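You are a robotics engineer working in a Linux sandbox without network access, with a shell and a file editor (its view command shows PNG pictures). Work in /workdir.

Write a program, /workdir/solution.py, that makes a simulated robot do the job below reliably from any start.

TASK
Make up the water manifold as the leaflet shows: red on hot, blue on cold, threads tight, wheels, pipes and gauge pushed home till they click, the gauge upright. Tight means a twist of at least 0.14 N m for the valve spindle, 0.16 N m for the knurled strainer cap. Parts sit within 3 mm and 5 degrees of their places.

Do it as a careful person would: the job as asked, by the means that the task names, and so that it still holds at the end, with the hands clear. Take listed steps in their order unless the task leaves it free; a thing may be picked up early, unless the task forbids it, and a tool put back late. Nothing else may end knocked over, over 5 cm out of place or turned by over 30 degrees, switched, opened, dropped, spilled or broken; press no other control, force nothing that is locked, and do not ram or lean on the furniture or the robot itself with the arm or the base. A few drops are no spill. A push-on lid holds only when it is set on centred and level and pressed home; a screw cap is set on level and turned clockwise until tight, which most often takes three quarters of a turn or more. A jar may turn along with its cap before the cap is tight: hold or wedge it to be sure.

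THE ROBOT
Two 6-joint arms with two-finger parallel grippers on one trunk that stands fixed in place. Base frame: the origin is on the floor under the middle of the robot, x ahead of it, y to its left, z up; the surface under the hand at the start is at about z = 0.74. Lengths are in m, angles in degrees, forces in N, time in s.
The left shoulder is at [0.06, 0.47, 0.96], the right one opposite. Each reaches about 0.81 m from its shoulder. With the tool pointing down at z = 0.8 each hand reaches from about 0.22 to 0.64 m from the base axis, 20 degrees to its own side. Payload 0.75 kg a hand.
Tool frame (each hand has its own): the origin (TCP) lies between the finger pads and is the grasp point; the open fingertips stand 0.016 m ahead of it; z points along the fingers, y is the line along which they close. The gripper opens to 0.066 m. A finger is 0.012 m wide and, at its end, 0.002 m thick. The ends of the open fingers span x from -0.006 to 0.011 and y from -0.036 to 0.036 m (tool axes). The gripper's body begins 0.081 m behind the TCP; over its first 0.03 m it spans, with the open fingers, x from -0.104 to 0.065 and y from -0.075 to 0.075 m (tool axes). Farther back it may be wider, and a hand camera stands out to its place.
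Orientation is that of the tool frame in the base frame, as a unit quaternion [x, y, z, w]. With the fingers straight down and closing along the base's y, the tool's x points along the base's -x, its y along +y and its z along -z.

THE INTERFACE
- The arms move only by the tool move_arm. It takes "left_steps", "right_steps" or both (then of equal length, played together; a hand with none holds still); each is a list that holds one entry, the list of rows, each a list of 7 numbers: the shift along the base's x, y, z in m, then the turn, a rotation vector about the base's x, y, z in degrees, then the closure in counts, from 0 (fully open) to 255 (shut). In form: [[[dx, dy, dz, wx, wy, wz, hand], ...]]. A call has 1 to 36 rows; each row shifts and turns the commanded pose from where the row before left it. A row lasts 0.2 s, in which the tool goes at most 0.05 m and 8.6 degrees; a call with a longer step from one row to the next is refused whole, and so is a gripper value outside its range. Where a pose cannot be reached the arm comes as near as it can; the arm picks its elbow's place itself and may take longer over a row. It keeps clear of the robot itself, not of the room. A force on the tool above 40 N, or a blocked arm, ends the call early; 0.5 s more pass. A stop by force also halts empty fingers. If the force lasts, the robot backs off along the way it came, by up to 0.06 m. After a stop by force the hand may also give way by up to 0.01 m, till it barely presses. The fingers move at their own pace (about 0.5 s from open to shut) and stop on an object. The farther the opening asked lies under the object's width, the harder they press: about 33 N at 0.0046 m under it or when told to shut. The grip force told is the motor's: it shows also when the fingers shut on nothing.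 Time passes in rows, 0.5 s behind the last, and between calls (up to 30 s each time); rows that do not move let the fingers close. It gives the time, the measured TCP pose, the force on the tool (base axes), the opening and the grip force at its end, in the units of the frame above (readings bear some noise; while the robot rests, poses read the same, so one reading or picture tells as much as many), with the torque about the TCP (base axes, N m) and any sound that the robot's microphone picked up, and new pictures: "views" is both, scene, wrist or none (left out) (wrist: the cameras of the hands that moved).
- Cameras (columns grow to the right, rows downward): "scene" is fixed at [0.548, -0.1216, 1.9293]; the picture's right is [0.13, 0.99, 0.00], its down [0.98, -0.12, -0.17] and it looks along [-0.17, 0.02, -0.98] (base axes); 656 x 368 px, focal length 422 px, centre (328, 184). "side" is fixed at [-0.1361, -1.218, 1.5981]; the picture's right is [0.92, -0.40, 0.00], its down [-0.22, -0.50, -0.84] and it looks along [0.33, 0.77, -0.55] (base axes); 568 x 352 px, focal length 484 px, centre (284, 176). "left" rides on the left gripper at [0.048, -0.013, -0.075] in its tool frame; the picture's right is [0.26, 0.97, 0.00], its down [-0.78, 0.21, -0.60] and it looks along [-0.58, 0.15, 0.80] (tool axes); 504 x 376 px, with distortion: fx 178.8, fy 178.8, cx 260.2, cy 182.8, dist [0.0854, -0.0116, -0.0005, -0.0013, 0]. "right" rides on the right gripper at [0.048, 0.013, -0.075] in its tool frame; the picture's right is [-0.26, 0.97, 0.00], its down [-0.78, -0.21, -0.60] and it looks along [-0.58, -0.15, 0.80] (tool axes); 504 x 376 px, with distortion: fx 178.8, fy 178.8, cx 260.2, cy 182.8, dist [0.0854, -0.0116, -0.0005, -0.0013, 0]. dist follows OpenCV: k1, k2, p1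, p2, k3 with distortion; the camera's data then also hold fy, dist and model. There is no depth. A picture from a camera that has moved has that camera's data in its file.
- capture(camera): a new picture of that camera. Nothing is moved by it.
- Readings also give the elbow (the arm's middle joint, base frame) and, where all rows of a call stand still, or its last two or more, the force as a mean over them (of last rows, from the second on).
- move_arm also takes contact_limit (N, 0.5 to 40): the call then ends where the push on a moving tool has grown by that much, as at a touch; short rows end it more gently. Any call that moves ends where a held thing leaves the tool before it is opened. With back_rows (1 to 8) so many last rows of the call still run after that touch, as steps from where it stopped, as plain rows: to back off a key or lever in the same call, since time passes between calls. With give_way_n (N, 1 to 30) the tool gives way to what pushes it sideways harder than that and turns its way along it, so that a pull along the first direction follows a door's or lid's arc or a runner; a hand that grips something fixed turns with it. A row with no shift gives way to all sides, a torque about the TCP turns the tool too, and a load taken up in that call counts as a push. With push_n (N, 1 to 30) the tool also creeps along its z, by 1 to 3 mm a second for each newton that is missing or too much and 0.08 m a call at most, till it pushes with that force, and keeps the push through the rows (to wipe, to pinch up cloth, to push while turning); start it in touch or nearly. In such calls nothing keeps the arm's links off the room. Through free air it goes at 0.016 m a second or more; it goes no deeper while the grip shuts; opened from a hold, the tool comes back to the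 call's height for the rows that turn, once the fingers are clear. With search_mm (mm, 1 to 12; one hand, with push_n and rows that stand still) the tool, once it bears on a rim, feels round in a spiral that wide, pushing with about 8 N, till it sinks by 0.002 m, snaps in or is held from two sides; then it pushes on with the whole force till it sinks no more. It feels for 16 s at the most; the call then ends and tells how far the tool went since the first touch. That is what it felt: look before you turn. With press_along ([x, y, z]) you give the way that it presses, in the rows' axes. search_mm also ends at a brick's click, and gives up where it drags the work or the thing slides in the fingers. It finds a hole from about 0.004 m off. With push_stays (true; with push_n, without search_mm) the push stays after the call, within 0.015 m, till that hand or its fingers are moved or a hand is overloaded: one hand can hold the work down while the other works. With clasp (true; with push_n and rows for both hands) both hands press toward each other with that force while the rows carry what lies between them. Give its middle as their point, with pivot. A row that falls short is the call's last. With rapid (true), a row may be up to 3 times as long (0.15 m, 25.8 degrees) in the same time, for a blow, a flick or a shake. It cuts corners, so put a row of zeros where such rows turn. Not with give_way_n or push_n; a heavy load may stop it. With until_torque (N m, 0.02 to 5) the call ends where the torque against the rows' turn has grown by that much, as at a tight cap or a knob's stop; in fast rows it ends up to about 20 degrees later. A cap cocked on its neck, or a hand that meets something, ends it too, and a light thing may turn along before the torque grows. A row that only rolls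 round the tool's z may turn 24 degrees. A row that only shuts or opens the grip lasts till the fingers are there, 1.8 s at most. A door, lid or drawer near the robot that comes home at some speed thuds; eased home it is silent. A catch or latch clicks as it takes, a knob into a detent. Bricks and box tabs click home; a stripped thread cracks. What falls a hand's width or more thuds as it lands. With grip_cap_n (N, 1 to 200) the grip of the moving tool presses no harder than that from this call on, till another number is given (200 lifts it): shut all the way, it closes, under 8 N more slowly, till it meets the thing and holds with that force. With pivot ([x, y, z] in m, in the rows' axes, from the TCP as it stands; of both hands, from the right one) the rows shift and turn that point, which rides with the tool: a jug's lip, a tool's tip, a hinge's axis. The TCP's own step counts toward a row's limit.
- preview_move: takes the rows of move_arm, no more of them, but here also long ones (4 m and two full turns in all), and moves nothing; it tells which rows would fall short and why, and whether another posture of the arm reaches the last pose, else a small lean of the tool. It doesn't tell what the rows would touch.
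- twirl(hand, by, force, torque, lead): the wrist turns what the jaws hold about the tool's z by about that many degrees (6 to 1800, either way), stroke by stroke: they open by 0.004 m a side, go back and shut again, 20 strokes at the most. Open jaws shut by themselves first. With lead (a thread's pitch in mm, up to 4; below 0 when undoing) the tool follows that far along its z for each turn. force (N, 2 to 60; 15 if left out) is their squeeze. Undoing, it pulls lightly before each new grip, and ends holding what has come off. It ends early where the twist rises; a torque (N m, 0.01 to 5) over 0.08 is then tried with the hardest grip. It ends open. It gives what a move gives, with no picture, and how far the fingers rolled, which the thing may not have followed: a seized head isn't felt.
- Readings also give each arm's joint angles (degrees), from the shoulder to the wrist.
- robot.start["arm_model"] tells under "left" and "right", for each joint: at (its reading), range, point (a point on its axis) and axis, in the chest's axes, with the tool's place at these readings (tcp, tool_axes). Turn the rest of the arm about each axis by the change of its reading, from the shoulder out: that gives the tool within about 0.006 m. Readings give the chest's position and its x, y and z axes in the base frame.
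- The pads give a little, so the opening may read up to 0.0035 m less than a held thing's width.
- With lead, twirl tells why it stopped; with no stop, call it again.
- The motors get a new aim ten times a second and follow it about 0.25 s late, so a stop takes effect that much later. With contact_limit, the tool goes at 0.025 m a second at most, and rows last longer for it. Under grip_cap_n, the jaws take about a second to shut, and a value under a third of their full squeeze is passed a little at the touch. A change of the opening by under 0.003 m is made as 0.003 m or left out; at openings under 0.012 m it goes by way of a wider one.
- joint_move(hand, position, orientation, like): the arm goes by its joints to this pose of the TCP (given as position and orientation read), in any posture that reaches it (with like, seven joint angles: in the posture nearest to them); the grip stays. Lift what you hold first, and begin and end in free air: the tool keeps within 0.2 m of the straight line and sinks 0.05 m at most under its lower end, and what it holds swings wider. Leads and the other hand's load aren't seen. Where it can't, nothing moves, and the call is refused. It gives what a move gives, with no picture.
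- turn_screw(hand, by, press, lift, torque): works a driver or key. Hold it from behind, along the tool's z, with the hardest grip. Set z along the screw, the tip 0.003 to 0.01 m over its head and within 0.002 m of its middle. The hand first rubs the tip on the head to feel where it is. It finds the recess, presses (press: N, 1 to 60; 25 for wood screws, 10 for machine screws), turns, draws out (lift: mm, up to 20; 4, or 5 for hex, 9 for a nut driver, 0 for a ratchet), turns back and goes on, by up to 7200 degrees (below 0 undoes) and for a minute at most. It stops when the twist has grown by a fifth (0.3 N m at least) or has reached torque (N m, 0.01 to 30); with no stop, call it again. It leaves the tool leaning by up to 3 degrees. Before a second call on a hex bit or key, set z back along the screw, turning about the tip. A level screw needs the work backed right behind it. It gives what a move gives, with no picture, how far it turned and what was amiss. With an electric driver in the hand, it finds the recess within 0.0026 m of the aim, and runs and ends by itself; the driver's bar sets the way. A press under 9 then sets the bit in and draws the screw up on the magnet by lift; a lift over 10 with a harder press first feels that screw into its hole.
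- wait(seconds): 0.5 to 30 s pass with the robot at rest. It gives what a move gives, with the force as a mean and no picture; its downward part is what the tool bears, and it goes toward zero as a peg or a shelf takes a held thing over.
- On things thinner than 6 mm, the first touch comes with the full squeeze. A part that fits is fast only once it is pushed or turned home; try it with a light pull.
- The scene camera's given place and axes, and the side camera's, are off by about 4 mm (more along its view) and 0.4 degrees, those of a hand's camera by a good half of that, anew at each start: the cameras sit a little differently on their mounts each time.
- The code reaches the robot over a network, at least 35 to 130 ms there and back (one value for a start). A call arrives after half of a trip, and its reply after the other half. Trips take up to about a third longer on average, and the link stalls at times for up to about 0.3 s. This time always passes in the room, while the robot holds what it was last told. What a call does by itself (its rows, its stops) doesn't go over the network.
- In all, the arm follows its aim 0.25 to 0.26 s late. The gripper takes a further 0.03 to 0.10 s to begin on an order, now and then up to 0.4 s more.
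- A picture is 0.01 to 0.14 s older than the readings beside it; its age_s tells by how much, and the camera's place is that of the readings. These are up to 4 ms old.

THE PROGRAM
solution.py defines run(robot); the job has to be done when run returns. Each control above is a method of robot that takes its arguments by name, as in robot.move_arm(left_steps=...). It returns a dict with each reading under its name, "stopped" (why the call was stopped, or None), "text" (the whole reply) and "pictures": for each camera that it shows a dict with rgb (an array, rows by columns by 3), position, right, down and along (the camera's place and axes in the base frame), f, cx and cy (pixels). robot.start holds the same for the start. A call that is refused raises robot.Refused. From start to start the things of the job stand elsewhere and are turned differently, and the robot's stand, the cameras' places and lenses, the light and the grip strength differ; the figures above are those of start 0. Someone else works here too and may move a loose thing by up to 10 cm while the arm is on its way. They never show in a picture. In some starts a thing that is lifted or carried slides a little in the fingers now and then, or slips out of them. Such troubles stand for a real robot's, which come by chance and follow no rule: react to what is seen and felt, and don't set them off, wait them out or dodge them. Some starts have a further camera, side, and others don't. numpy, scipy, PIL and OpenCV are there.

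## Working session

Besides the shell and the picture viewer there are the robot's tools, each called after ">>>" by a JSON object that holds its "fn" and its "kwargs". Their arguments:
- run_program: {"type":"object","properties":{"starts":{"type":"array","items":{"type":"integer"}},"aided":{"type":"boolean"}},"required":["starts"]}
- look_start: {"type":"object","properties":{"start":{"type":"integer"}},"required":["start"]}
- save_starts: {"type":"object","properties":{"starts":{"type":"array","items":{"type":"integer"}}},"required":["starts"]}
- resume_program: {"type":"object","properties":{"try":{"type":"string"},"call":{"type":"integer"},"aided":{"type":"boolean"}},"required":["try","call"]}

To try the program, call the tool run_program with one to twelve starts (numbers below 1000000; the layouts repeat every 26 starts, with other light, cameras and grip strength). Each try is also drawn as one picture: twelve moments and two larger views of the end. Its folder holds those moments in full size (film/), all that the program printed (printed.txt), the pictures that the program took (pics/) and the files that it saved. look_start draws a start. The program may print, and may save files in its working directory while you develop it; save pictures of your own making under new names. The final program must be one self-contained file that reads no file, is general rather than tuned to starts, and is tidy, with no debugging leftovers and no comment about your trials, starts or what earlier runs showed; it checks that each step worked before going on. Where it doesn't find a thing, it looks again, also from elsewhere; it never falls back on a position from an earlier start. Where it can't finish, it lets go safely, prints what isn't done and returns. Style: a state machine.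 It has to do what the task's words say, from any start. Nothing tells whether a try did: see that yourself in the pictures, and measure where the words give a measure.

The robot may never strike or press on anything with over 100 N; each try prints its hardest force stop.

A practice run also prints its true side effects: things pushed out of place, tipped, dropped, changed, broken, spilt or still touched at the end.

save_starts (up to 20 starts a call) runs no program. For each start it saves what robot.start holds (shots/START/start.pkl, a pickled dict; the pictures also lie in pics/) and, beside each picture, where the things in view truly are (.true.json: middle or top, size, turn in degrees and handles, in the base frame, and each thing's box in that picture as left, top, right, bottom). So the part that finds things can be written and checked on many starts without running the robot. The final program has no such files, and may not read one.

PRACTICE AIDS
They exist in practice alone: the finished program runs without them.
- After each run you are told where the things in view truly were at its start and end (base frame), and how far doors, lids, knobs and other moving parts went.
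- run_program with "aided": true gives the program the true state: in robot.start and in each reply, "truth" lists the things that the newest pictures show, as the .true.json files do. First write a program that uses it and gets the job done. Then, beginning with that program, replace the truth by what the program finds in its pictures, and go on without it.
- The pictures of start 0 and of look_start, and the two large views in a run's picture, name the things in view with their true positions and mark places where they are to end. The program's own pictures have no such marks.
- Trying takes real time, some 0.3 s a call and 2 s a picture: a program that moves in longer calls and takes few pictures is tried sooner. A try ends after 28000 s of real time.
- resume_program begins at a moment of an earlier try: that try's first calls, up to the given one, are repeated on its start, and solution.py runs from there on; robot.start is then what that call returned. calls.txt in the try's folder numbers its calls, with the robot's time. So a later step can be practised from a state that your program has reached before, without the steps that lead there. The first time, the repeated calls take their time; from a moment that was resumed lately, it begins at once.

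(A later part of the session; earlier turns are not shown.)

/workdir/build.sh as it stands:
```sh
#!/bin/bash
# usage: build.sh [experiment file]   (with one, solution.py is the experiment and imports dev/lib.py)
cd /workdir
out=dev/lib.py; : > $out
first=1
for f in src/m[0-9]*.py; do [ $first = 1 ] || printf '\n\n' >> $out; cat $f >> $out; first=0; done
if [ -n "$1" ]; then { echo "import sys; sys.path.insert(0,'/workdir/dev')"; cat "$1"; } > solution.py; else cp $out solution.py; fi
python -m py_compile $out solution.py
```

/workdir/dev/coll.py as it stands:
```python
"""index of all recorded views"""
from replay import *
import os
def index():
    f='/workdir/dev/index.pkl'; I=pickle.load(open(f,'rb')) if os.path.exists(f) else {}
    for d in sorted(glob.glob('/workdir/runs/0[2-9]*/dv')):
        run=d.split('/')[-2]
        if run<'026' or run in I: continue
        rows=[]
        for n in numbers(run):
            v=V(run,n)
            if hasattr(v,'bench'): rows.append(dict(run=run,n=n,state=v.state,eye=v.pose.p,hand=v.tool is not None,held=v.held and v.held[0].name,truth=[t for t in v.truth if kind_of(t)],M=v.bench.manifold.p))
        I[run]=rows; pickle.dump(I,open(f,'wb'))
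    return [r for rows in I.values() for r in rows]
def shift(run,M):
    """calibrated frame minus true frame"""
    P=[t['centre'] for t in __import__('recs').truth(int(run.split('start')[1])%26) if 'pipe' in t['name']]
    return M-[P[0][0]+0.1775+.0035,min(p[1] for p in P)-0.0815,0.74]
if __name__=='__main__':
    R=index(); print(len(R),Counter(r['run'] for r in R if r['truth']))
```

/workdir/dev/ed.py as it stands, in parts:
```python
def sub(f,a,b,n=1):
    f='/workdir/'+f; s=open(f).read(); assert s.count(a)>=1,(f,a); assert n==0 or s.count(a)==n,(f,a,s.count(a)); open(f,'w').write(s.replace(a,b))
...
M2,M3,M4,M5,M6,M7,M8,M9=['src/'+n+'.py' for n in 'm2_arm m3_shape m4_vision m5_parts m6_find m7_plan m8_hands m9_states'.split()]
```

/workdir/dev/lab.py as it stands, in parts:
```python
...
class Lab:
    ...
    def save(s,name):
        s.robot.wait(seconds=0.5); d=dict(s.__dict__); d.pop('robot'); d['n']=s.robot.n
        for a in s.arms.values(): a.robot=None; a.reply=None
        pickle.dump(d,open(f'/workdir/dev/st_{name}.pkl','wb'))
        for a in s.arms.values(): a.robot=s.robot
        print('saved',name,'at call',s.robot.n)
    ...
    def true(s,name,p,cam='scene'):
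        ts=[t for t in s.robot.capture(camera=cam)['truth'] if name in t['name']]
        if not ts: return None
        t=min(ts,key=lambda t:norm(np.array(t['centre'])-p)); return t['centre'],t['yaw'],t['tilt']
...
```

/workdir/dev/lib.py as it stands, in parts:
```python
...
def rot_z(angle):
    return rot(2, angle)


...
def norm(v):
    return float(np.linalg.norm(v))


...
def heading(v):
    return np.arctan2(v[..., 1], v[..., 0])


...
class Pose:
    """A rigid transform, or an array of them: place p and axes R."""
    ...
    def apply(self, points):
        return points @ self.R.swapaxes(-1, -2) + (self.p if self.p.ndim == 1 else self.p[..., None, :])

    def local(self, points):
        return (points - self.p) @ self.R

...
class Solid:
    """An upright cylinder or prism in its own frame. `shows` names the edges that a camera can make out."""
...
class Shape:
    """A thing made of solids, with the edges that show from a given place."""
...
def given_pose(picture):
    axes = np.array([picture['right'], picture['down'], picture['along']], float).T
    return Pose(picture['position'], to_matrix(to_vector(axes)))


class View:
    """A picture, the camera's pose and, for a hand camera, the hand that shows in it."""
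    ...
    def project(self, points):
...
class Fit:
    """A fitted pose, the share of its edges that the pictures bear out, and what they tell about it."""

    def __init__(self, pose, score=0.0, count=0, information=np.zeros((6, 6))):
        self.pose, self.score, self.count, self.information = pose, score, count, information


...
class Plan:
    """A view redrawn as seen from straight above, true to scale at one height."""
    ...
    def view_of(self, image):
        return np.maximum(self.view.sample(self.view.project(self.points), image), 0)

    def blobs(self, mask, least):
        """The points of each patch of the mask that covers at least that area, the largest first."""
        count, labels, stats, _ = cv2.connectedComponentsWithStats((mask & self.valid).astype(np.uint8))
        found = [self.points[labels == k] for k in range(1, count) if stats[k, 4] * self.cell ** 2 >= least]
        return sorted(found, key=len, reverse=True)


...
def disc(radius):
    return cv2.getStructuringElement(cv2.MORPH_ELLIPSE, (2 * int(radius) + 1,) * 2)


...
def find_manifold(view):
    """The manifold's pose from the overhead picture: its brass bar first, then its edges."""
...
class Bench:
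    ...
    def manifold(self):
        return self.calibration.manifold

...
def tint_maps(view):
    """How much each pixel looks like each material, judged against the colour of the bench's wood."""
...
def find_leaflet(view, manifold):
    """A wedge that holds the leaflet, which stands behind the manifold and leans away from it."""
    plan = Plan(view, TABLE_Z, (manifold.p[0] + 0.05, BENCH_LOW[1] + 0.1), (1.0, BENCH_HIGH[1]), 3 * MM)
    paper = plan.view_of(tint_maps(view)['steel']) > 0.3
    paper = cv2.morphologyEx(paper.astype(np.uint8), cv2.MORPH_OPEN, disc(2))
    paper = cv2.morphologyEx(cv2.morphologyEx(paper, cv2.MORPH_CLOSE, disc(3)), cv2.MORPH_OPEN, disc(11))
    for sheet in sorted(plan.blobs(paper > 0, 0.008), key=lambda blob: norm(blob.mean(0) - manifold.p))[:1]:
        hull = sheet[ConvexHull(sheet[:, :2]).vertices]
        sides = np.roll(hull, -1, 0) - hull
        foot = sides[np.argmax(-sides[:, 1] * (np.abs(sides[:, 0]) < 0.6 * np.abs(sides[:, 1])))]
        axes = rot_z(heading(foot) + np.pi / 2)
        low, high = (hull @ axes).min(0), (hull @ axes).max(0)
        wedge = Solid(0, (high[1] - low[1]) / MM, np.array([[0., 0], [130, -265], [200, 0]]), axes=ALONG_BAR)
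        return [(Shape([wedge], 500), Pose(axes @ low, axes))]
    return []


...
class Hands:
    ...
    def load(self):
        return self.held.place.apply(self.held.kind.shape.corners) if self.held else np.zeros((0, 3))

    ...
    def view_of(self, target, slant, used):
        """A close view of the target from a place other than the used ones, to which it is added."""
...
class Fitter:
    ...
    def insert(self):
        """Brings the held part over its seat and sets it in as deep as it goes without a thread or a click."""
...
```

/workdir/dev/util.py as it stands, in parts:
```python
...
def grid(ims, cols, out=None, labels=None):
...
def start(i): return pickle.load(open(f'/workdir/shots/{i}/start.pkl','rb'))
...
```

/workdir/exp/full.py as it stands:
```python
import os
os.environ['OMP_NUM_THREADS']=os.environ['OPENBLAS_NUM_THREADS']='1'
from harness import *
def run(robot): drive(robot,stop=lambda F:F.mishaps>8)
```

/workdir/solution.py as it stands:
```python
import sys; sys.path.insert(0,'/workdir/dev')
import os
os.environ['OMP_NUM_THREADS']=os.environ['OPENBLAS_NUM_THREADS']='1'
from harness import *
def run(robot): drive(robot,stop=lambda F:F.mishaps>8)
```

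View /workdir/v/a.png

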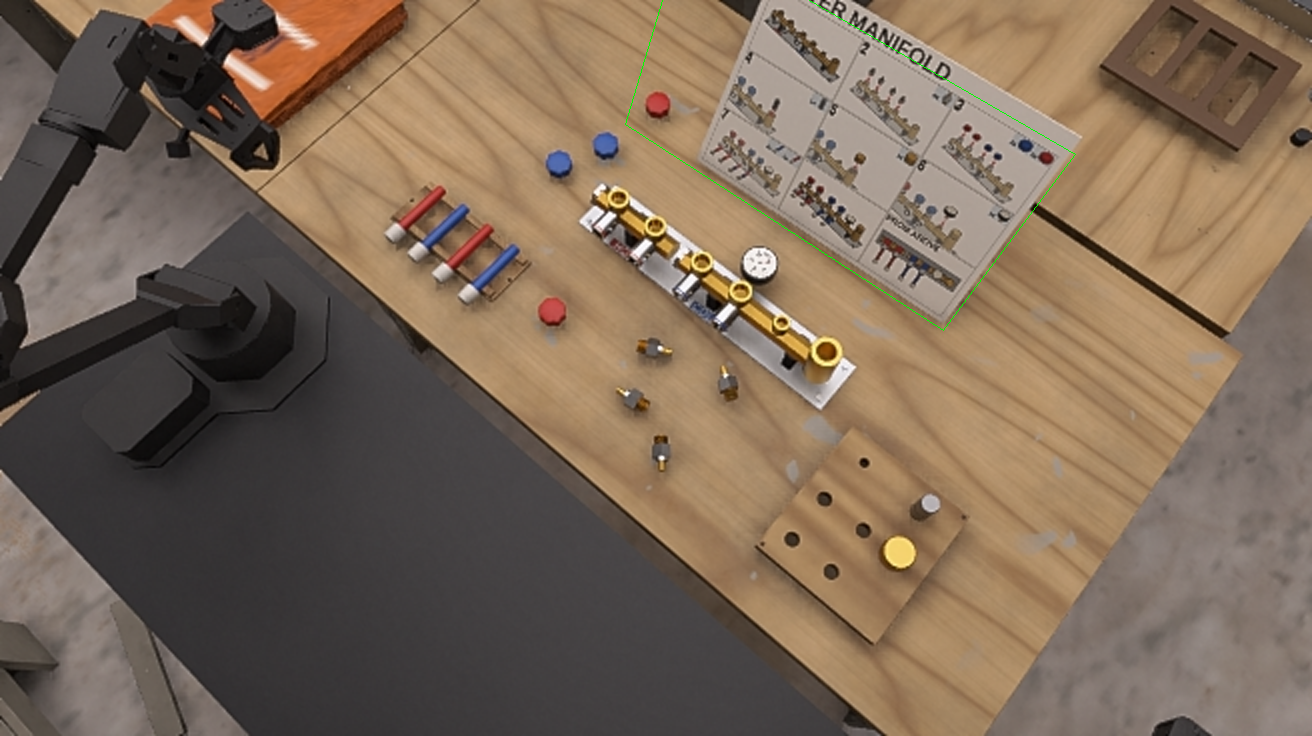

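```bash
cd /workdir; cat dev/tdet2.py | head -40; ls shots/19 shots/19/pics; python - <<'E'
import json
d=json.load(open('/workdir/shots/19/pics/000_scene.true.json'))
print(type(d)); 
for t in (d if isinstance(d,list) else d.get('things',d)): print(str(t)[:250])
E
```

```text
"""detector on recorded views: tdet2.py hand|over [step] [upset]"""
from coll import *
import sys
mode=sys.argv[1]; step=int(sys.argv[2]); upset=len(sys.argv)>3 and sys.argv[3]=='1'
only=sys.argv[4].split(',') if len(sys.argv)>4 else None
R=[r for r in index() if r['truth'] and not r['held'] and r['hand']==(mode=='hand') and r['state'] in('scout','close_in','data','survey','shove')]
R=[r for k,r in enumerate(R) if k%step==0 or r['state']=='data' and upset and k%2==0]
res=[]; t0=time.time(); corners={}
def corner(run):
    if run not in corners:
        r=next(r for r in index() if r['run']==run and not r['hand']); v=V(run,r['n']); corners[run]=find_table(v,v.bench.manifold)
    return corners[run]
for r in R:
    v=V(r['run'],r['n']); B=v.bench; B.loose=[]; d=shift(r['run'],r['M'])
    if hasattr(lib,'find_table'): B.table=corner(r['run'])
    kinds=[k for k in KINDS if k in B.wanted() and (not only or k.name.split()[-1] in only)]
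    s=Search(v,B); found=s.parts(kinds,.15 if mode=='over' else .25,kinds if upset else [])
    left=[t for t in r['truth'] if kind_of(t) in kinds]; fitted=[B.manifold@j.pose for j in B.jobs if j.pose]
    for p in found:
        m=[t for t in left if kind_of(t) is p.kind and norm((p.middle-t['centre']-d)[:2])<(.015 if mode=='hand' else .025)]
        if m:
            t=m[0]; left.remove(t); a=angle_between(p.pose.axis,truth_pose(t).axis)/DEG
            tilt=angle_between(p.pose.axis,Z)/DEG
            bad=abs(tilt-t['tilt'])>15 or (abs(t['tilt']-90)<5 and t['tilt']==p.kind.rests[0][0] and a>20)
            res.append(('wrong' if bad else 'hit',p.kind.name.split()[-1],abs(t['tilt']-p.kind.rests[0][0])>15,p.score,p.sure,r['run'],r['n'],p.middle-t['centre']-d,norm(p.middle-v.pose.p)))
        else: res.append(('false',p.kind.name.split()[-1],is_tumbled(p.kind,p.pose),p.score,p.sure,r['run'],r['n'],p.middle,norm(p.middle-v.pose.p)))
    for t in left:
        k=kind_of(t); c=np.array(t['centre'])+d; pose=truth_pose(t).shifted(d)
        if any(norm(c-f.apply(k.shape.middle))<.012 for f in fitted): continue
        if (s.plain(Part(k,pose,1,True)) if mode=='hand' else v.framed(c[None])[0]): res.append(('miss',k.name.split()[-1],abs(t['tilt']-k.rests[0][0])>15,0,False,r['run'],r['n'],c,norm(c-v.pose.p)))
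pickle.dump(res,open(f'/tmp/det_{mode}_{int(upset)}.pkl','wb'))
print(len(R),'views %.2f s each'%((time.time()-t0)/len(R)))
for name in 'spindle wheel strainer cap gauge pipe'.split():
    for tum in (False,True):
        g=lambda w,near=False:[x for x in res if x[:3]==(w,name,tum) and (not near or mode=='over' or x[8]<NEAR)]
        h=[x[3] for x in g('hit',True)]; f=sorted((x[3] for x in g('false')),reverse=True)
        if h or f or g('miss') or g('wrong'): print('%-8s%s hit %3d (sure %3d) q5/25/50 %s | miss %d wrong %d (sure %d) | false %d sure %d top %s'%(name,'T' if tum else ' ',len(h),sum(x[4] for x in g('hit')),np.round(np.percentile(h or [0],[5,25,50]),2).tolist(),len(g('miss')),len(g('wrong')),sum(x[4] for x in g('wrong')),len(f),sum(x[4] for x in g('false')),np.round(f[:4],2).tolist()))
shots/19:
pics
start.pkl

shots/19/pics:
000_left.json
000_left.png
000_left.true.json
000_right.json
000_right.png
000_right.true.json
000_scene.json
000_scene.png
000_scene.true.json
000_side.json
000_side.png
000_side.true.json
<class 'dict'>
{'name': 'mesh strainer', 'centre': [0.447, -0.298, 0.787], 'size': [0.023, 0.023, 0.055], 'yaw': -101.0, 'tilt': 0, 'foot_top_z': [0.76, 0.815], 'box': [420, 94, 431, 108]}
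{'name': 'valve spindle', 'centre': [0.33, 0.07, 0.752], 'size': [0.028, 0.024, 0.046], 'yaw': -174.0, 'tilt': 90, 'foot_top_z': [0.74, 0.764], 'box': [347, 178, 360, 189]}
{'name': 'red handwheel', 'centre': [0.352, 0.233, 0.751], 'size': [0.038, 0.038, 0.022], 'yaw': 45.0, 'tilt': 0, 'foot_top_z': [0.74, 0.762], 'box': [301, 198, 313, 210]}
{'name': 'red pipe tail', 'centre': [0.337, 0.387, 0.754], 'size': [0.021, 0.021, 0.106], 'yaw': -90.0, 'tilt': 90, 'foot_top_z': [0.742, 0.766], 'box': [257, 217, 277, 248]}
{'name': 'valve spindle', 'centre': [0.428, -0.01, 0.752], 'size': [0.028, 0.024, 0.046], 'yaw': 145.0, 'tilt': 90, 'foot_top_z': [0.74, 0.764], 'box': [350, 145, 364, 153]}
{'name': 'red handwheel', 'centre': [0.697, 0.342, 0.751], 'size': [0.038, 0.038, 0.022], 'yaw': 162.0, 'tilt': 0, 'foot_top_z': [0.74, 0.762], 'box': [223, 130, 235, 142]}
{'name': 'red pipe tail', 'centre': [0.337, 0.481, 0.754], 'size': [0.021, 0.021, 0.106], 'yaw': -90.0, 'tilt': 90, 'foot_top_z': [0.742, 0.766], 'box': [230, 233, 251, 264]}
{'name': 'valve spindle', 'centre': [0.298, -0.007, 0.752], 'size': [0.028, 0.024, 0.046], 'yaw': -47.0, 'tilt': 90, 'foot_top_z': [0.74, 0.764], 'box': [370, 176, 385, 185]}
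{'name': 'blue handwheel', 'centre': [0.528, 0.384, 0.751], 'size': [0.038, 0.038, 0.022], 'yaw': 65.0, 'tilt': 0, 'foot_top_z': [0.74, 0.762], 'box': [234, 176, 246, 188]}
{'name': 'blue pipe tail', 'centre': [0.337, 0.337, 0.754], 'size': [0.021, 0.021, 0.106], 'yaw': -90.0, 'tilt': 90, 'foot_top_z': [0.742, 0.766], 'box': [271, 209, 291, 240]}
{'name': 'valve spindle', 'centre': [0.402, 0.094, 0.752], 'size': [0.028, 0.024, 0.046], 'yaw': 28.0, 'tilt': 90, 'foot_top_z': [0.74, 0.764], 'box': [330, 164, 340, 177]}
{'name': 'blue handwheel', 'centre': [0.595, 0.354, 0.751], 'size': [0.038, 0.038, 0.022], 'yaw': -39.0, 'tilt': 0, 'foot_top_z': [0.74, 0.762], 'box': [233, 155, 245, 167]}
{'name': 'blue pipe tail', 'centre': [0.337, 0.435, 0.754], 'size': [0.021, 0.021, 0.106], 'yaw': -90.0, 'tilt': 90, 'foot_top_z': [0.742, 0.766], 'box': [243, 225, 264, 256]}
{'name': 'knurled strainer cap', 'centre': [0.385, -0.307, 0.773], 'size': [0.04, 0.04, 0.026], 'yaw': -78.0, 'tilt': 0, 'foot_top_z': [0.76, 0.786], 'box': [430, 109, 444, 121]}
{'name': 'pressure gauge', 'centre': [0.578, 0.059, 0.763], 'size': [0.05, 0.05, 0.046], 'yaw': 88.0, 'tilt': 0, 'foot_top_z': [0.74, 0.786], 'box': [310, 113, 325, 129]}
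```

```bash
cd /workdir; cat dev/ed.py; cat > dev/t.py <<'E'
from replay import *
import pickle
from PIL import Image
def new_leaflet(view, manifold):
    plan = Plan(view, TABLE_Z, (manifold.p[0] + 0.05, BENCH_LOW[1] + 0.1), (1.0, BENCH_HIGH[1]), 3 * MM)
    paper = plan.view_of(tint_maps(view)['steel']) > 0.3
    paper = cv2.morphologyEx(paper.astype(np.uint8), cv2.MORPH_OPEN, disc(2))
    paper = cv2.morphologyEx(cv2.morphologyEx(paper, cv2.MORPH_CLOSE, disc(3)), cv2.MORPH_OPEN, disc(11))
    for sheet in sorted(plan.blobs(paper > 0, 0.008), key=lambda blob: norm(blob.mean(0) - manifold.p))[:1]:
        hull = sheet[ConvexHull(sheet[:, :2]).vertices]
        sides = np.roll(hull, -1, 0) - hull
        foot = sides[np.argmax(-sides[:, 1] * (np.abs(sides[:, 0]) < 0.6 * np.abs(sides[:, 1])))]
        axes = rot_z(heading(foot) + np.pi / 2)
        hem = sheet @ axes
        hem = hem[hem[:, 0] < hem[:, 0].min() + 0.05]
        low, high = hem.min(0), hem.max(0)
        wedge = Solid(0, (high[1] - low[1]) / MM, np.array([[0., 0], [130, -265], [200, 0]]), axes=ALONG_BAR)
        return [(Shape([wedge], 500), Pose(axes @ low, axes))]
    return []
ims=[]
for s in range(26):
    st=pickle.load(open(f'/workdir/shots/{s}/start.pkl','rb'))
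    pic=st['pictures']['scene']
    v=View(pic,given_pose(pic)); v.carried=[]
    M=find_manifold(v)
    im=v.rgb.copy()
    if not M: print(s,'no manifold'); continue
    out=[]
    for f,col in ((find_leaflet,(0,255,0)),(new_leaflet,(255,0,255))):
        for sh,po in f(v,M):
            c=po.apply(sh.corners); h=cv2.convexHull(v.project(c).astype(np.int32)); cv2.polylines(im,[h],True,col,1)
            l=M.local(c)*1000
            out.append('w %.0f y %.0f..%.0f x %.0f yaw %.0f'%(norm(c[0]-c[3])*1000,l[0,1],l[3,1],(l[0,0]+l[3,0])/2,heading(po.R[:,0])/DEG))
    print(s,M.p.round(3)*1000,out)
    cv2.putText(im,str(s),(5,20),0,.7,(255,255,0),2)
    ims.append(im)
grid(ims[:12],3).save('/workdir/v/a.png'); grid(ims[12:],3).save('/workdir/v/b.png')
E
cd dev; OMP_NUM_THREADS=1 python t.py
```

```text
def sub(f,a,b,n=1):
    f='/workdir/'+f; s=open(f).read(); assert s.count(a)>=1,(f,a); assert n==0 or s.count(a)==n,(f,a,s.count(a)); open(f,'w').write(s.replace(a,b))
def between(f,a,b,new):
    f='/workdir/'+f; s=open(f).read(); i=s.index(a); j=s.index(b,i) if b else len(s); open(f,'w').write(s[:i]+new+s[j:])
M2,M3,M4,M5,M6,M7,M8,M9=['src/'+n+'.py' for n in 'm2_arm m3_shape m4_vision m5_parts m6_find m7_plan m8_hands m9_states'.split()]
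0 [508.  61. 740.] ['w 481 y -400..81 x 165 yaw -4', 'w 448 y -390..57 x 165 yaw -4']
1 [494. 152. 740.] ['w 522 y -361..161 x 165 yaw 2', 'w 432 y -327..105 x 165 yaw 2']
2 [563. 158. 740.] ['w 535 y -450..84 x 152 yaw 4', 'w 439 y -401..37 x 152 yaw 4']
3 [567. 151. 740.] ['w 552 y -252..299 x 79 yaw -1', 'w 445 y -248..196 x 78 yaw -1']
4 [564. 161. 740.] ['w 508 y -477..18 x 147 yaw 13', 'w 438 y -428..-2 x 143 yaw 13']
5 [559. 154. 740.] ['w 601 y -482..120 x 131 yaw 1', 'w 438 y -481..-43 x 133 yaw 1']
6 [510.  95. 740.] ['w 485 y -356..121 x 141 yaw -11', 'w 448 y -352..89 x 139 yaw -11']
7 [571. 143. 740.] ['w 524 y -400..121 x 162 yaw -5', 'w 440 y -390..49 x 159 yaw -5']
8 [511. 269. 740.] ['w 484 y -484..-5 x 112 yaw -8', 'w 446 y -469..-27 x 111 yaw -8']
9 [515. 249. 740.] ['w 517 y -278..237 x 117 yaw -4', 'w 447 y -270..176 x 115 yaw -4']
10 [551.  61. 740.] ['w 557 y -354..203 x 178 yaw -1', 'w 435 y -354..81 x 177 yaw -1']
11 [562. 199. 740.] ['w 575 y -494..80 x 135 yaw -4', 'w 434 y -481..-48 x 131 yaw -4']
12 [559.  56. 740.] ['w 546 y -294..233 x 154 yaw -15', 'w 445 y -293..136 x 141 yaw -15']
13 [566. 161. 740.] ['w 494 y -400..88 x 138 yaw -8', 'w 449 y -363..81 x 140 yaw -8']
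14 [562. 115. 740.] ['w 499 y -427..65 x 148 yaw -9', 'w 435 y -395..34 x 148 yaw -9']
15 [520. 100. 740.] ['w 517 y -319..198 x 149 yaw 1', 'w 450 y -318..132 x 150 yaw 1']
16 [510. 151. 740.] ['w 540 y -400..139 x 163 yaw -3', 'w 436 y -327..108 x 164 yaw -3']
17 [567. 205. 740.] ['w 559 y -243..315 x 174 yaw -1', 'w 445 y -242..202 x 173 yaw -1']
18 [566. 162. 740.] ['w 485 y -431..54 x 177 yaw -2', 'w 435 y -410..25 x 177 yaw -2']
19 [517. 266. 740.] ['w 554 y -563..-9 x 166 yaw 2', 'w 442 y -453..-11 x 164 yaw 2']
20 [560.  59. 740.] ['w 512 y -447..64 x 115 yaw 4', 'w 439 y -401..37 x 114 yaw 4']
21 [524. 214. 740.] ['w 522 y -614..-93 x 147 yaw 3', 'w 443 y -535..-93 x 144 yaw 3']
22 [564. 154. 740.] ['w 506 y -389..117 x 111 yaw 2', 'w 436 y -362..73 x 111 yaw 2']
23 [518. 102. 740.] ['w 500 y -527..-27 x 98 yaw -1', 'w 441 y -505..-64 x 98 yaw -1']
24 [565. 103. 740.] ['w 533 y -441..86 x 140 yaw -9', 'w 439 y -439..-5 x 133 yaw -9']
25 [554. 151. 740.] ['w 526 y -340..184 x 155 yaw -5', 'w 438 y -338..98 x 151 yaw -5']
```

```bash
cd /workdir; grep -n "hem" src/m6_find.py; ls -la v/a.png v/b.png
```

```text
65:        """The few poses at these places whose colours match best, and stand out from what is around them."""
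-rw-r--r-- 1 agent agent 4682132 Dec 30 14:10 v/a.png
-rw-r--r-- 1 agent agent 5352236 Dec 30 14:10 v/b.png
```

View /workdir/v/b.png

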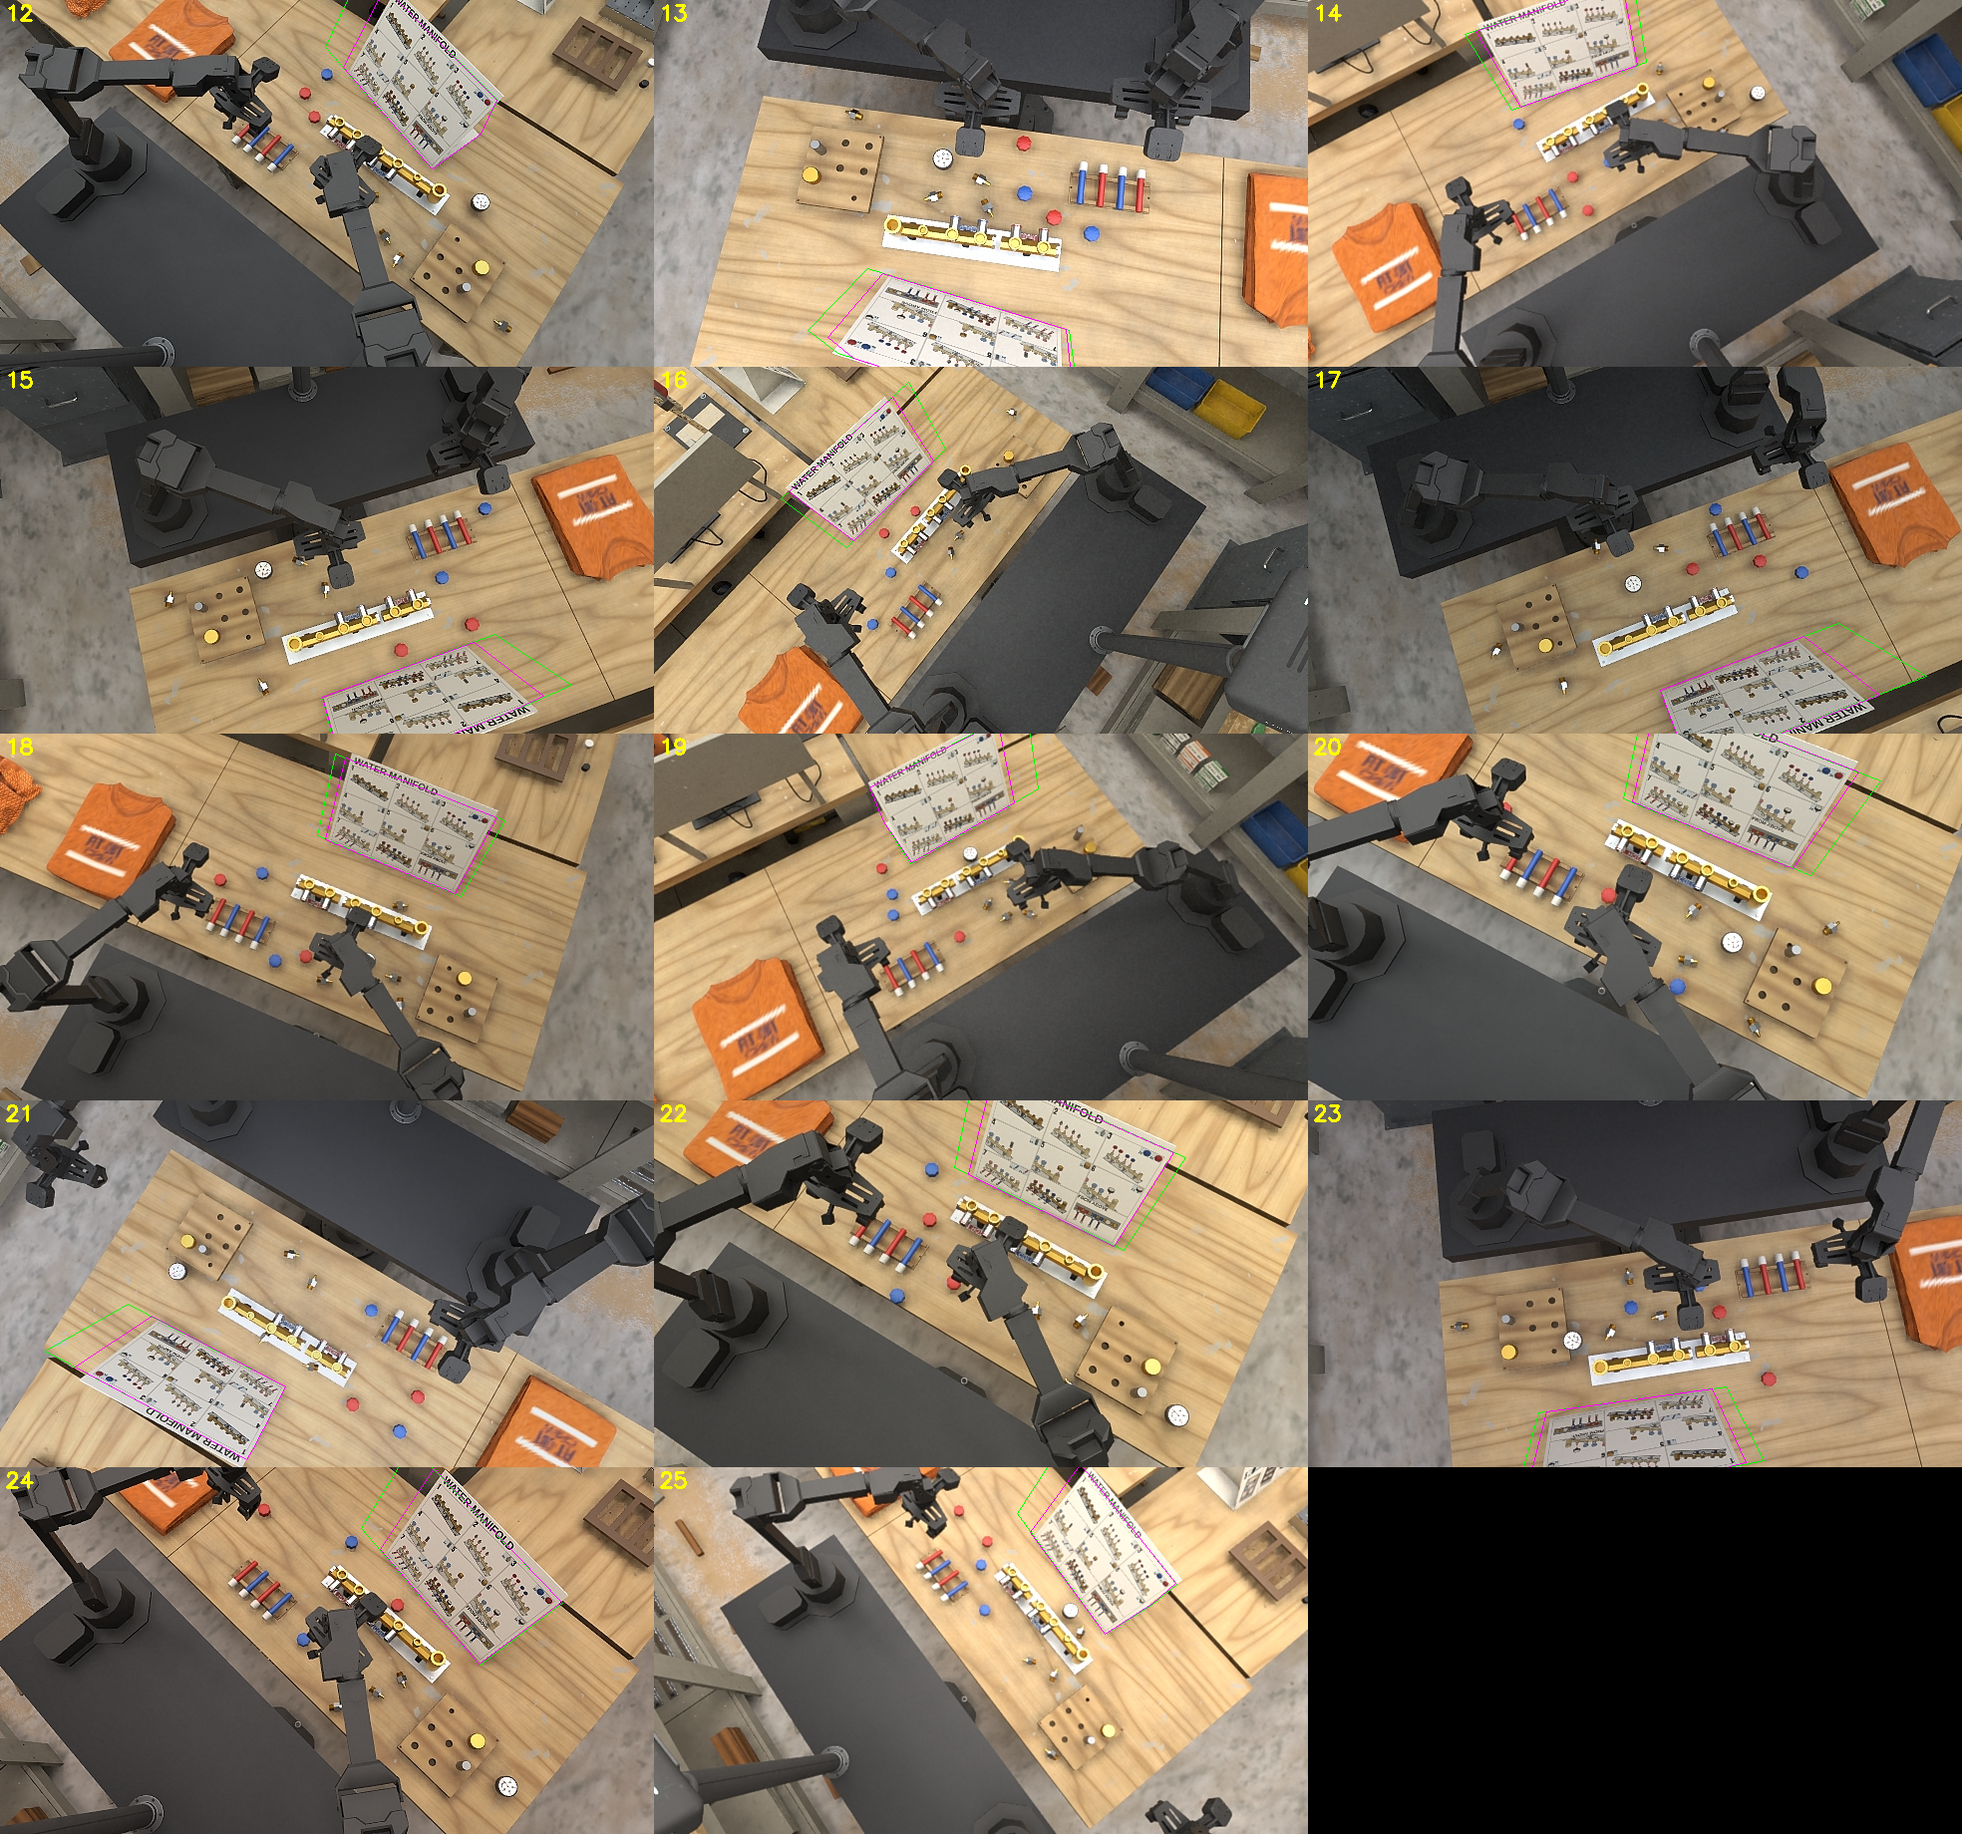

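```bash
cd /workdir; python - <<'E'
import sys; sys.path.insert(0,'dev')
from ed import *
sub(M6,"""        low, high = (hull @ axes).min(0), (hull @ axes).max(0)
""","""        hem = sheet @ axes
        hem = hem[hem[:, 0] < hem[:, 0].min() + 0.05]
        low, high = hem.min(0), hem.max(0)
""")
E
./build.sh exp/full.py
for s in 52 54 74; do echo "== $s"; python dev/lg.py 035_start$s | grep -B2 -A3 ">>" | cut -c1-330; done
```

```text
== 52
 [63 survey].......................
 [130 choose] blue wheel right 32.3 lay [ 91. -79. 10.] tilt0 w36 skew-20 lean36 shove left 3.6 [ -0. -53.] to [ 91. -124. 10.] shove right 2.6 [ -0. -53.] to [ 91. -124. 10.] red pipe left 8.1 lay [-177. 83. 16.] tilt89 w20 skew0 lean10 [130 close_in] [135 pick] h.72 [141 lay] laying left 4.7 tip (0,) tilt90 h.74..
 [153 choose] blue wheel right 32.3 lay [ 91. -79. 10.] tilt0 w36 skew-20 lean36 shove left 3.6 [ -0. -53.] to [ 91. -124. 10.] shove right 2.6 [ -0. -53.] to [ 91. -124. 10.] red pipe left 4.0 direct [-75. 127. 11.] tilt90 w20 skew0 lean35 [153 close_in] [157 pick] h.65 [163 shove] shove left 2.9 [ -0. -53.] to [ 91. -124. 10.]
 [188 recover] [189 lay] laying left 6.6 tip (-8,) tilt90 h.65...
 [207 choose] blue wheel right 11.0 lay [ 92. -125. 11.] tilt0 w36 skew-4 lean27 [207 close_in] [212 pick] h.87 [218 lay] laying right 0.9 tip (0,) tilt0 refused refused h.87..
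 [234 choose] spindle right 5.1 direct [-169. -286. 12.] tilt90 w25 skew0 lean30 [234 close_in] [238 pick] h.80 [244 insert] h.69 NOLOC h.69 h.72[-1.6 -0. 1.9] sink6.9(F11/21) h.67[-0.8 0. -7.1] [260 let_go] [263 screw] right 3.3 (30, 60)----------------- T(26.6/0.14/1.8) T(24.8/0.24/1.5) [374 inspect] seated 0.72 [ 0.1 0. -11.9
--
 [1203 choose] blue pipe left 5.1 lay [-178. 181. 13.] tilt90 w20 skew-0 lean0 [1203 close_in] [1207 pick] h.74 [1213 lay] laying left 0.9 tip (0,) tilt90 h.79..
 [1225 choose] blue pipe right 0.6 direct [-212. -37. 11.] tilt90 w20 skew0 lean15 [1225 close_in] [1230 pick] h.65 [1236 insert] h.74 h.71 h.75[-1.1 1.3 4.9] sink16.3(F2/8) h.77[0.7 -0.7 -16.4] [1252 push] snap sink22.0(F14/22) [1258 let_go] [1261 inspect] seated 0.80 [ 0.3 0. -17.3] OK
 [1264 choose] [1264 finish] >>undone [] calls 1265 real 1938 cpu 141
== 54
 [1164 choose] red pipe left 0.7 direct [-178. 133. 14.] tilt90 w20 skew0 lean35 [1164 close_in]
 [1167 choose] red pipe left 0.7 direct [-181. 228. 15.] tilt89 w20 skew0 lean1 [1167 close_in] [1170 pick] h.74 [1178 insert] h.77 h.75 h.68[-2. 1.3 5.6] sink17.4(F2/16) h.57[-1.2 1. -17.3] [1194 push] snap sink19.4(F14/8) [1198 let_go] [1201 inspect] seated 0.79 [ 0.3 0.2 -15.2] OK
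 [1204 choose] red pipe none shove left 71.2 [29. -8.] to [-151. 134. 12.] >>choose: no red pipe can be taken
 [1204 survey]..
 [1208 choose] red pipe left 1.9 direct [-177. 131. 13.] tilt90 w20 skew0 lean0 [1208 close_in] [1212 pick] h.70 [1218 insert] h.79 h.64 h.69[-0.7 0.3 5.5] sink16.5(F2/12) h.58[1. 0.7 -16.5] [1231 push] snap sink19.3(F8/15) [1234 let_go] [1237 inspect] seated 0.74 [ 0.3 0.1 -15.3] OK
 [1241 choose] [1241 finish] >>undone [] calls 1242 real 1877 cpu 155
== 74
 [1028 choose] blue pipe left 2.0 direct [-178. 178. 12.] tilt90 w20 skew0 lean5 [1028 close_in] [1033 pick] h.81 [1041 insert] h.82 h.66 h.80[-2.6 1.1 6.5] sink16.8(F2/13) h.67[-0. 0.4 -16.8] [1056 push] snap sink19.8(F17/22) [1061 let_go] [1064 inspect] seated 0.74 [ 0.1 0.1 -15.7] OK
 [1067 choose] blue pipe left 3.6 direct [-179. 80. 11.] tilt90 w20 skew0 lean35 [1067 close_in]
 [1070 choose] blue pipe none shove left 59.1 [29. -8.] to [-152. 80. 12.] shove right 65.3 [29. -8.] to [-152. 82. 12.] blue pipe none shove left 59.1 [29. -8.] to [-152. 80. 12.] shove right 65.3 [29. -8.] to [-152. 82. 12.] >>choose: no blue pipe can be taken
 [1070 survey]..
 [1075 choose] red pipe left 0.7 direct [-179. 227. 12.] tilt90 w20 skew0 lean0 [1075 close_in] [1079 pick] h.79 [1085 insert] h.82 h.81 h.80[-0.3 0.2 5.2] sink15.9(F2/13) h.72[-1.3 0.8 -16.2] [1101 push] snap sink19.7(F14/29) [1106 let_go] [1109 inspect] seated 0.77 [ 0.2 0.2 -15.5] OK
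 [1112 choose] red pipe left 1.3 direct [-180. 132. 14.] tilt90 w20 skew0 lean0 [1112 close_in] [1116 pick] h.75 [1122 insert] h.79 h.81 h.76[-1.1 0.4 5.1] sink17.1(F2/11) h.72[-0.7 0.9 -17.2] [1138 push] snap sink19.8(F8/3) [1141 let_go] [1144 inspect] seated 0.78 [ 0.2 0.1 -15.2] OK
 [1148 choose] blue pipe left 8.0 direct [-178. 80. 12.] tilt90 w20 skew0 lean5 [1148 close_in] [1153 pick] h.74 [1159 insert] h.70 h.71 h.66[-2.3 0.7 5.2] sink14.4(F11/-2) h.63[-0.9 -0.4 -14.1] [1177 push] snap sink14.9(F17/13) [1182 let_go] [1185 inspect] seated 0.78 [ 0.2 0.2 -17.1] OK
 [1188 choose] [1188 finish] >>undone [] calls 1189 real 1922 cpu 166
```

```bash
cd /workdir; for s in 57 68 70 73; do echo "== $s"; python dev/lg.py 035_start$s | grep -B1 -A2 ">>\|force" | cut -c1-420; done
```

```text
== 57
 [977 choose] dial -16.0/-15 gauge right 1.3 direct [-202. -176. 23.] tilt1 w49 skew-0 lean25 [980 close_in] [983 pick] h.64 [989 insert] h.66 h.69 h.62[0.5 -1. 3.9] sink11.7(F5/5) h.69[-0.3 -0.1 -11.6] [1002 push] snap sink13.2(F23/26) [1009 let_go] [1012 inspect] seated 0.83 [ 0.1 0.1 -13.3] dial -88.9/-89 OK
 [1015 choose] blue pipe left 1.5 direct [-179. 83. 15.] tilt90 w20 skew0 lean15 [1015 close_in] [1020 pick] h.79 [1026 insert] h.73 h.75 h.66[-1.7 0.5 5.3] sink5.3(F11/-0) h.68[0.5 1.1 -4.6] !1045 move_arm stopped in row 2 (left hand): the force on the tool passed its limit at 40 N (the readings are from after the stop); the commanded p >>insert: the left arm stopped in row 2 (left hand): the force on the tool passe
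 [1045 recover] [1046 insert] h.75 h.72 h.68[1.7 0.6 4.6] sink4.4(F11/20) h.70[-0.4 -0.3 -4.2] sink4.1(F20/28) h.73[-0.6 -0.5 -3.9] h.67[0.5 -0.5 3.8] sink4.3(F11/17) h.69[-0.8 1.1 -3.8] sink4.1(F20/32) h.69[-0.9 1.1 -3.8] h.69[-0.1 2.2 4.1] sink15.6(F2/11) h.67[3.3 0.5 -15.7] [1091 push] snap sink20.7(F14/20) [1096 let_go] [1099 inspect] seated 0.69 [ 0.2 -0.2 -17. ] OK
 [1102 choose] blue pipe left 3.9 direct [-181. 181. 13.] tilt90 w20 skew0 lean35 [1102 close_in] [1106 pick] h.77 [1114 insert] refused refused h.78 h.82 h.78[-4.1 0.9 5.8] sink16.6(F2/8) h.67[0.1 0.7 -17.1] [1131 push] snap sink24.2(F17/21) [1137 let_go] [1140 inspect] seated 0.80 [ 0.3 0.1 -15.1] OK
--
 [1182 choose] red pipe left 0.8 direct [-181. 131. 13.] tilt90 w20 skew0 lean5 [1182 close_in] [1186 pick] h.74 [1194 insert] h.70 h.74 h.66[-1.7 -0.4 6.5] sink15.0(F2/9) h.60[0.2 0.5 -15. ] [1208 push] snap sink18.5(F11/17) [1212 let_go] [1215 inspect] seated 0.73 [ 0.3 -0.1 -15. ] OK
 [1219 choose] [1219 finish] >>undone [] calls 1220 real 1894 cpu 99
== 68
 [1016 choose] dial -108.9/-109 gauge right 0.3 direct [-107. -278. 23.] tilt1 w49 skew0 lean19 [1019 close_in] [1022 pick] h.71 [1028 insert] h.69 h.68 h.67[-1.6 -1.6 3.2] sink11.8(F5/11) h.70[-0.2 0. -11.6] [1041 push] snap sink12.6(F11/17) [1044 let_go] [1047 inspect] seated 0.86 [ 0. 0.1 -13.8] dial -89.5/-90 OK
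 [1050 choose] blue pipe left 0.8 direct [-214. -310. 10.] tilt90 w20 skew0 lean35 [1050 close_in] [1055 pick] h.74 [1061 insert] h.74 h.75 h.79[0.5 -0.2 5. ] sink8.6(F11/18) h.80[1.8 -0.1 -8.7] sink9.5(F20/27) h.74[3.8 -0.6 -9.6] h.74[2.7 -0.3 4.9] sink9.7(F11/15) h.79[0.1 0.1 -8.8] sink9.5(F20/28) h.72[3.1 -1. -9.7] h.68[2.4 -1.4 6.2] sink8.8(F11/13) h.68[0.3 -0.1 -8.3] sink8.8(F20/26) h.73[1. -1. -8.8] h.74[0.6 -0
 [1243 survey]..
 [1248 choose] blue pipe left 0.5 direct [ -94. -136. 13.] tilt90 w20 skew0 lean15 [1248 close_in] [1254 pick] h.71 [1260 insert] h.75 h.77 h.80[-0.6 0.5 4.8] sink17.7(F2/9) h.80[2.8 -0. -17.6] [1274 push] snap sink22.3(F14/23) [1279 let_go] [1282 inspect] seated 0.72 [ 0.4 -0.1 -17. ] OK
 [1285 choose] blue pipe left 3.7 direct [-177. 181. 12.] tilt90 w20 skew0 lean0 [1285 close_in] [1289 pick] h.71 [1297 insert] h.69 h.73 h.71[-2.8 1.4 5.2] sink-2.9(F11/1) h.68[-3.1 1. 3.7] h.68[0. 2.4 5. ] sink13.3(F11/8) h.64[1.8 -0.2 -14.4] [1324 push] !1328 move_arm stopped in row 2 (left hand): the force on the tool passed its limit at 40 N (the readings are from after the stop); the commanded p >>push: the lef
 [1328 recover] [1331 inspect] seated 0.70 [ 0.3 -0. -16.7] OK
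 [1334 choose] red pipe left 1.5 direct [-178. 132. 12.] tilt90 w20 skew0 lean0 [1334 close_in] [1338 pick] h.73 [1346 insert] h.72 h.67 h.66[-0.4 0.4 5.3] sink14.9(F11/22) h.64[0.5 -0.4 -15.1] [1363 push] snap sink15.7(F5/16) [1364 let_go] [1367 inspect] seated 0.68 [ 0.3 -0.1 -16.2] OK
 [1370 choose] red pipe left 1.9 direct [-178. 228. 12.] tilt91 w20 skew0 lean1 [1370 close_in] [1374 pick] h.73 [1380 insert] h.77 h.76 h.73[-0.6 1.2 5. ] sink15.0(F2/9) h.69[2.7 0. -15.1] [1392 push] snap sink19.0(F14/20) [1397 let_go] [1400 inspect] seated 0.69 [ 0.1 -0.2 -16.7] OK
 [1403 choose] [1403 finish] >>undone [] calls 1404 real 2040 cpu 129
== 70
 [616 choose] spindle right 13.1 lay [ 70. -372. 12.] tilt90 w7 skew0 lean30 [616 close_in] [621 pick] h.00 [627 lay] laying right 5.5 tip (0,) tilt90 h.00..
 [641 choose] spindle left 4.7 direct [-129. -136. 12.] tilt90 w25 skew0 lean30 [641 close_in] [646 pick] !651 move_arm stopped in row 4 (left hand): the held thing left the tool; the commanded pose is now the measured one stopped in row 4 (left hand):  >>pick: the left arm stopped in row 4 (left hand): the held thing left the tool; the commanded pose is now the measured one
 [651 recover]
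 [654 survey]...
--
 [1339 choose] red pipe left 0.8 direct [-178. 228. 13.] tilt90 w20 skew0 lean0 [1339 close_in] [1343 pick] h.76 [1349 insert] h.72 h.76 h.71[-2.5 1.1 6.4] sink16.4(F2/13) h.67[0.8 0.1 -16.2] [1363 push] snap sink20.0(F17/26) [1369 let_go] [1372 inspect] seated 0.68 [ 0.3 -0.2 -17.2] OK
 [1375 choose] [1375 finish] >>undone [] calls 1376 real 2138 cpu 148
== 73
 [359 choose] spindle left 7.8 direct [-209. -275. 12.] tilt90 w25 skew0 lean25 [359 close_in] [364 pick] h.79 [370 insert] h.77 h.75 h.74[-1.1 0.5 2.4] sink4.9(F11/13) h.74[-0.2 0.3 -5.4] [385 let_go] [388 screw] left 2.8 (25, 60)------------------ T(26.1/0.17/1.1) T(24.0/0.29/0.8) [493 inspect] seated 0.72 [ -0. -0. -11.7] OK
 [497 choose] spindle right 12.3 lay [ 42. -348. 15.] tilt91 w7 skew0 lean30 [497 close_in] [502 pick] h.83 [508 lay] laying right 8.0 tip (0,) tilt90 refused h.80 >>lay: a pose is out of the reach of the right arm
 [513 recover] [514 lay] laying right 14.1 tip (20,) tilt90 h.78...
 [529 choose] spindle left 4.8 direct [-181. -358. 12.] tilt90 w25 skew0 lean40 [529 close_in] [534 pick] h.72 [546 insert] refused h.65 h.66 h.68[-0.1 0.4 2.2] sink4.4(F11/19) h.67[-0. -0.2 -4.7] [562 let_go] [565 screw] left 0.9 (5, 180)----- T(23.7/0.35/2.4) T(26.7/0.16/2.7) [629 inspect] seated 0.80 [ -0.1 -0. -11.8] OK
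--
 [1211 choose] red pipe left 1.6 direct [-177. 228. 12.] tilt91 w20 skew0 lean1 [1211 close_in] [1215 pick] h.71 [1223 insert] h.83 h.70 h.64[-1.1 1.2 6.1] sink17.3(F2/10) h.66[-0.1 0.6 -17. ] [1236 push] snap sink19.3(F11/14) [1240 let_go] [1243 inspect] seated 0.74 [ 0.3 0. -15.3] OK
 [1247 choose] [1247 finish] >>undone [] calls 1248 real 1969 cpu 174
```

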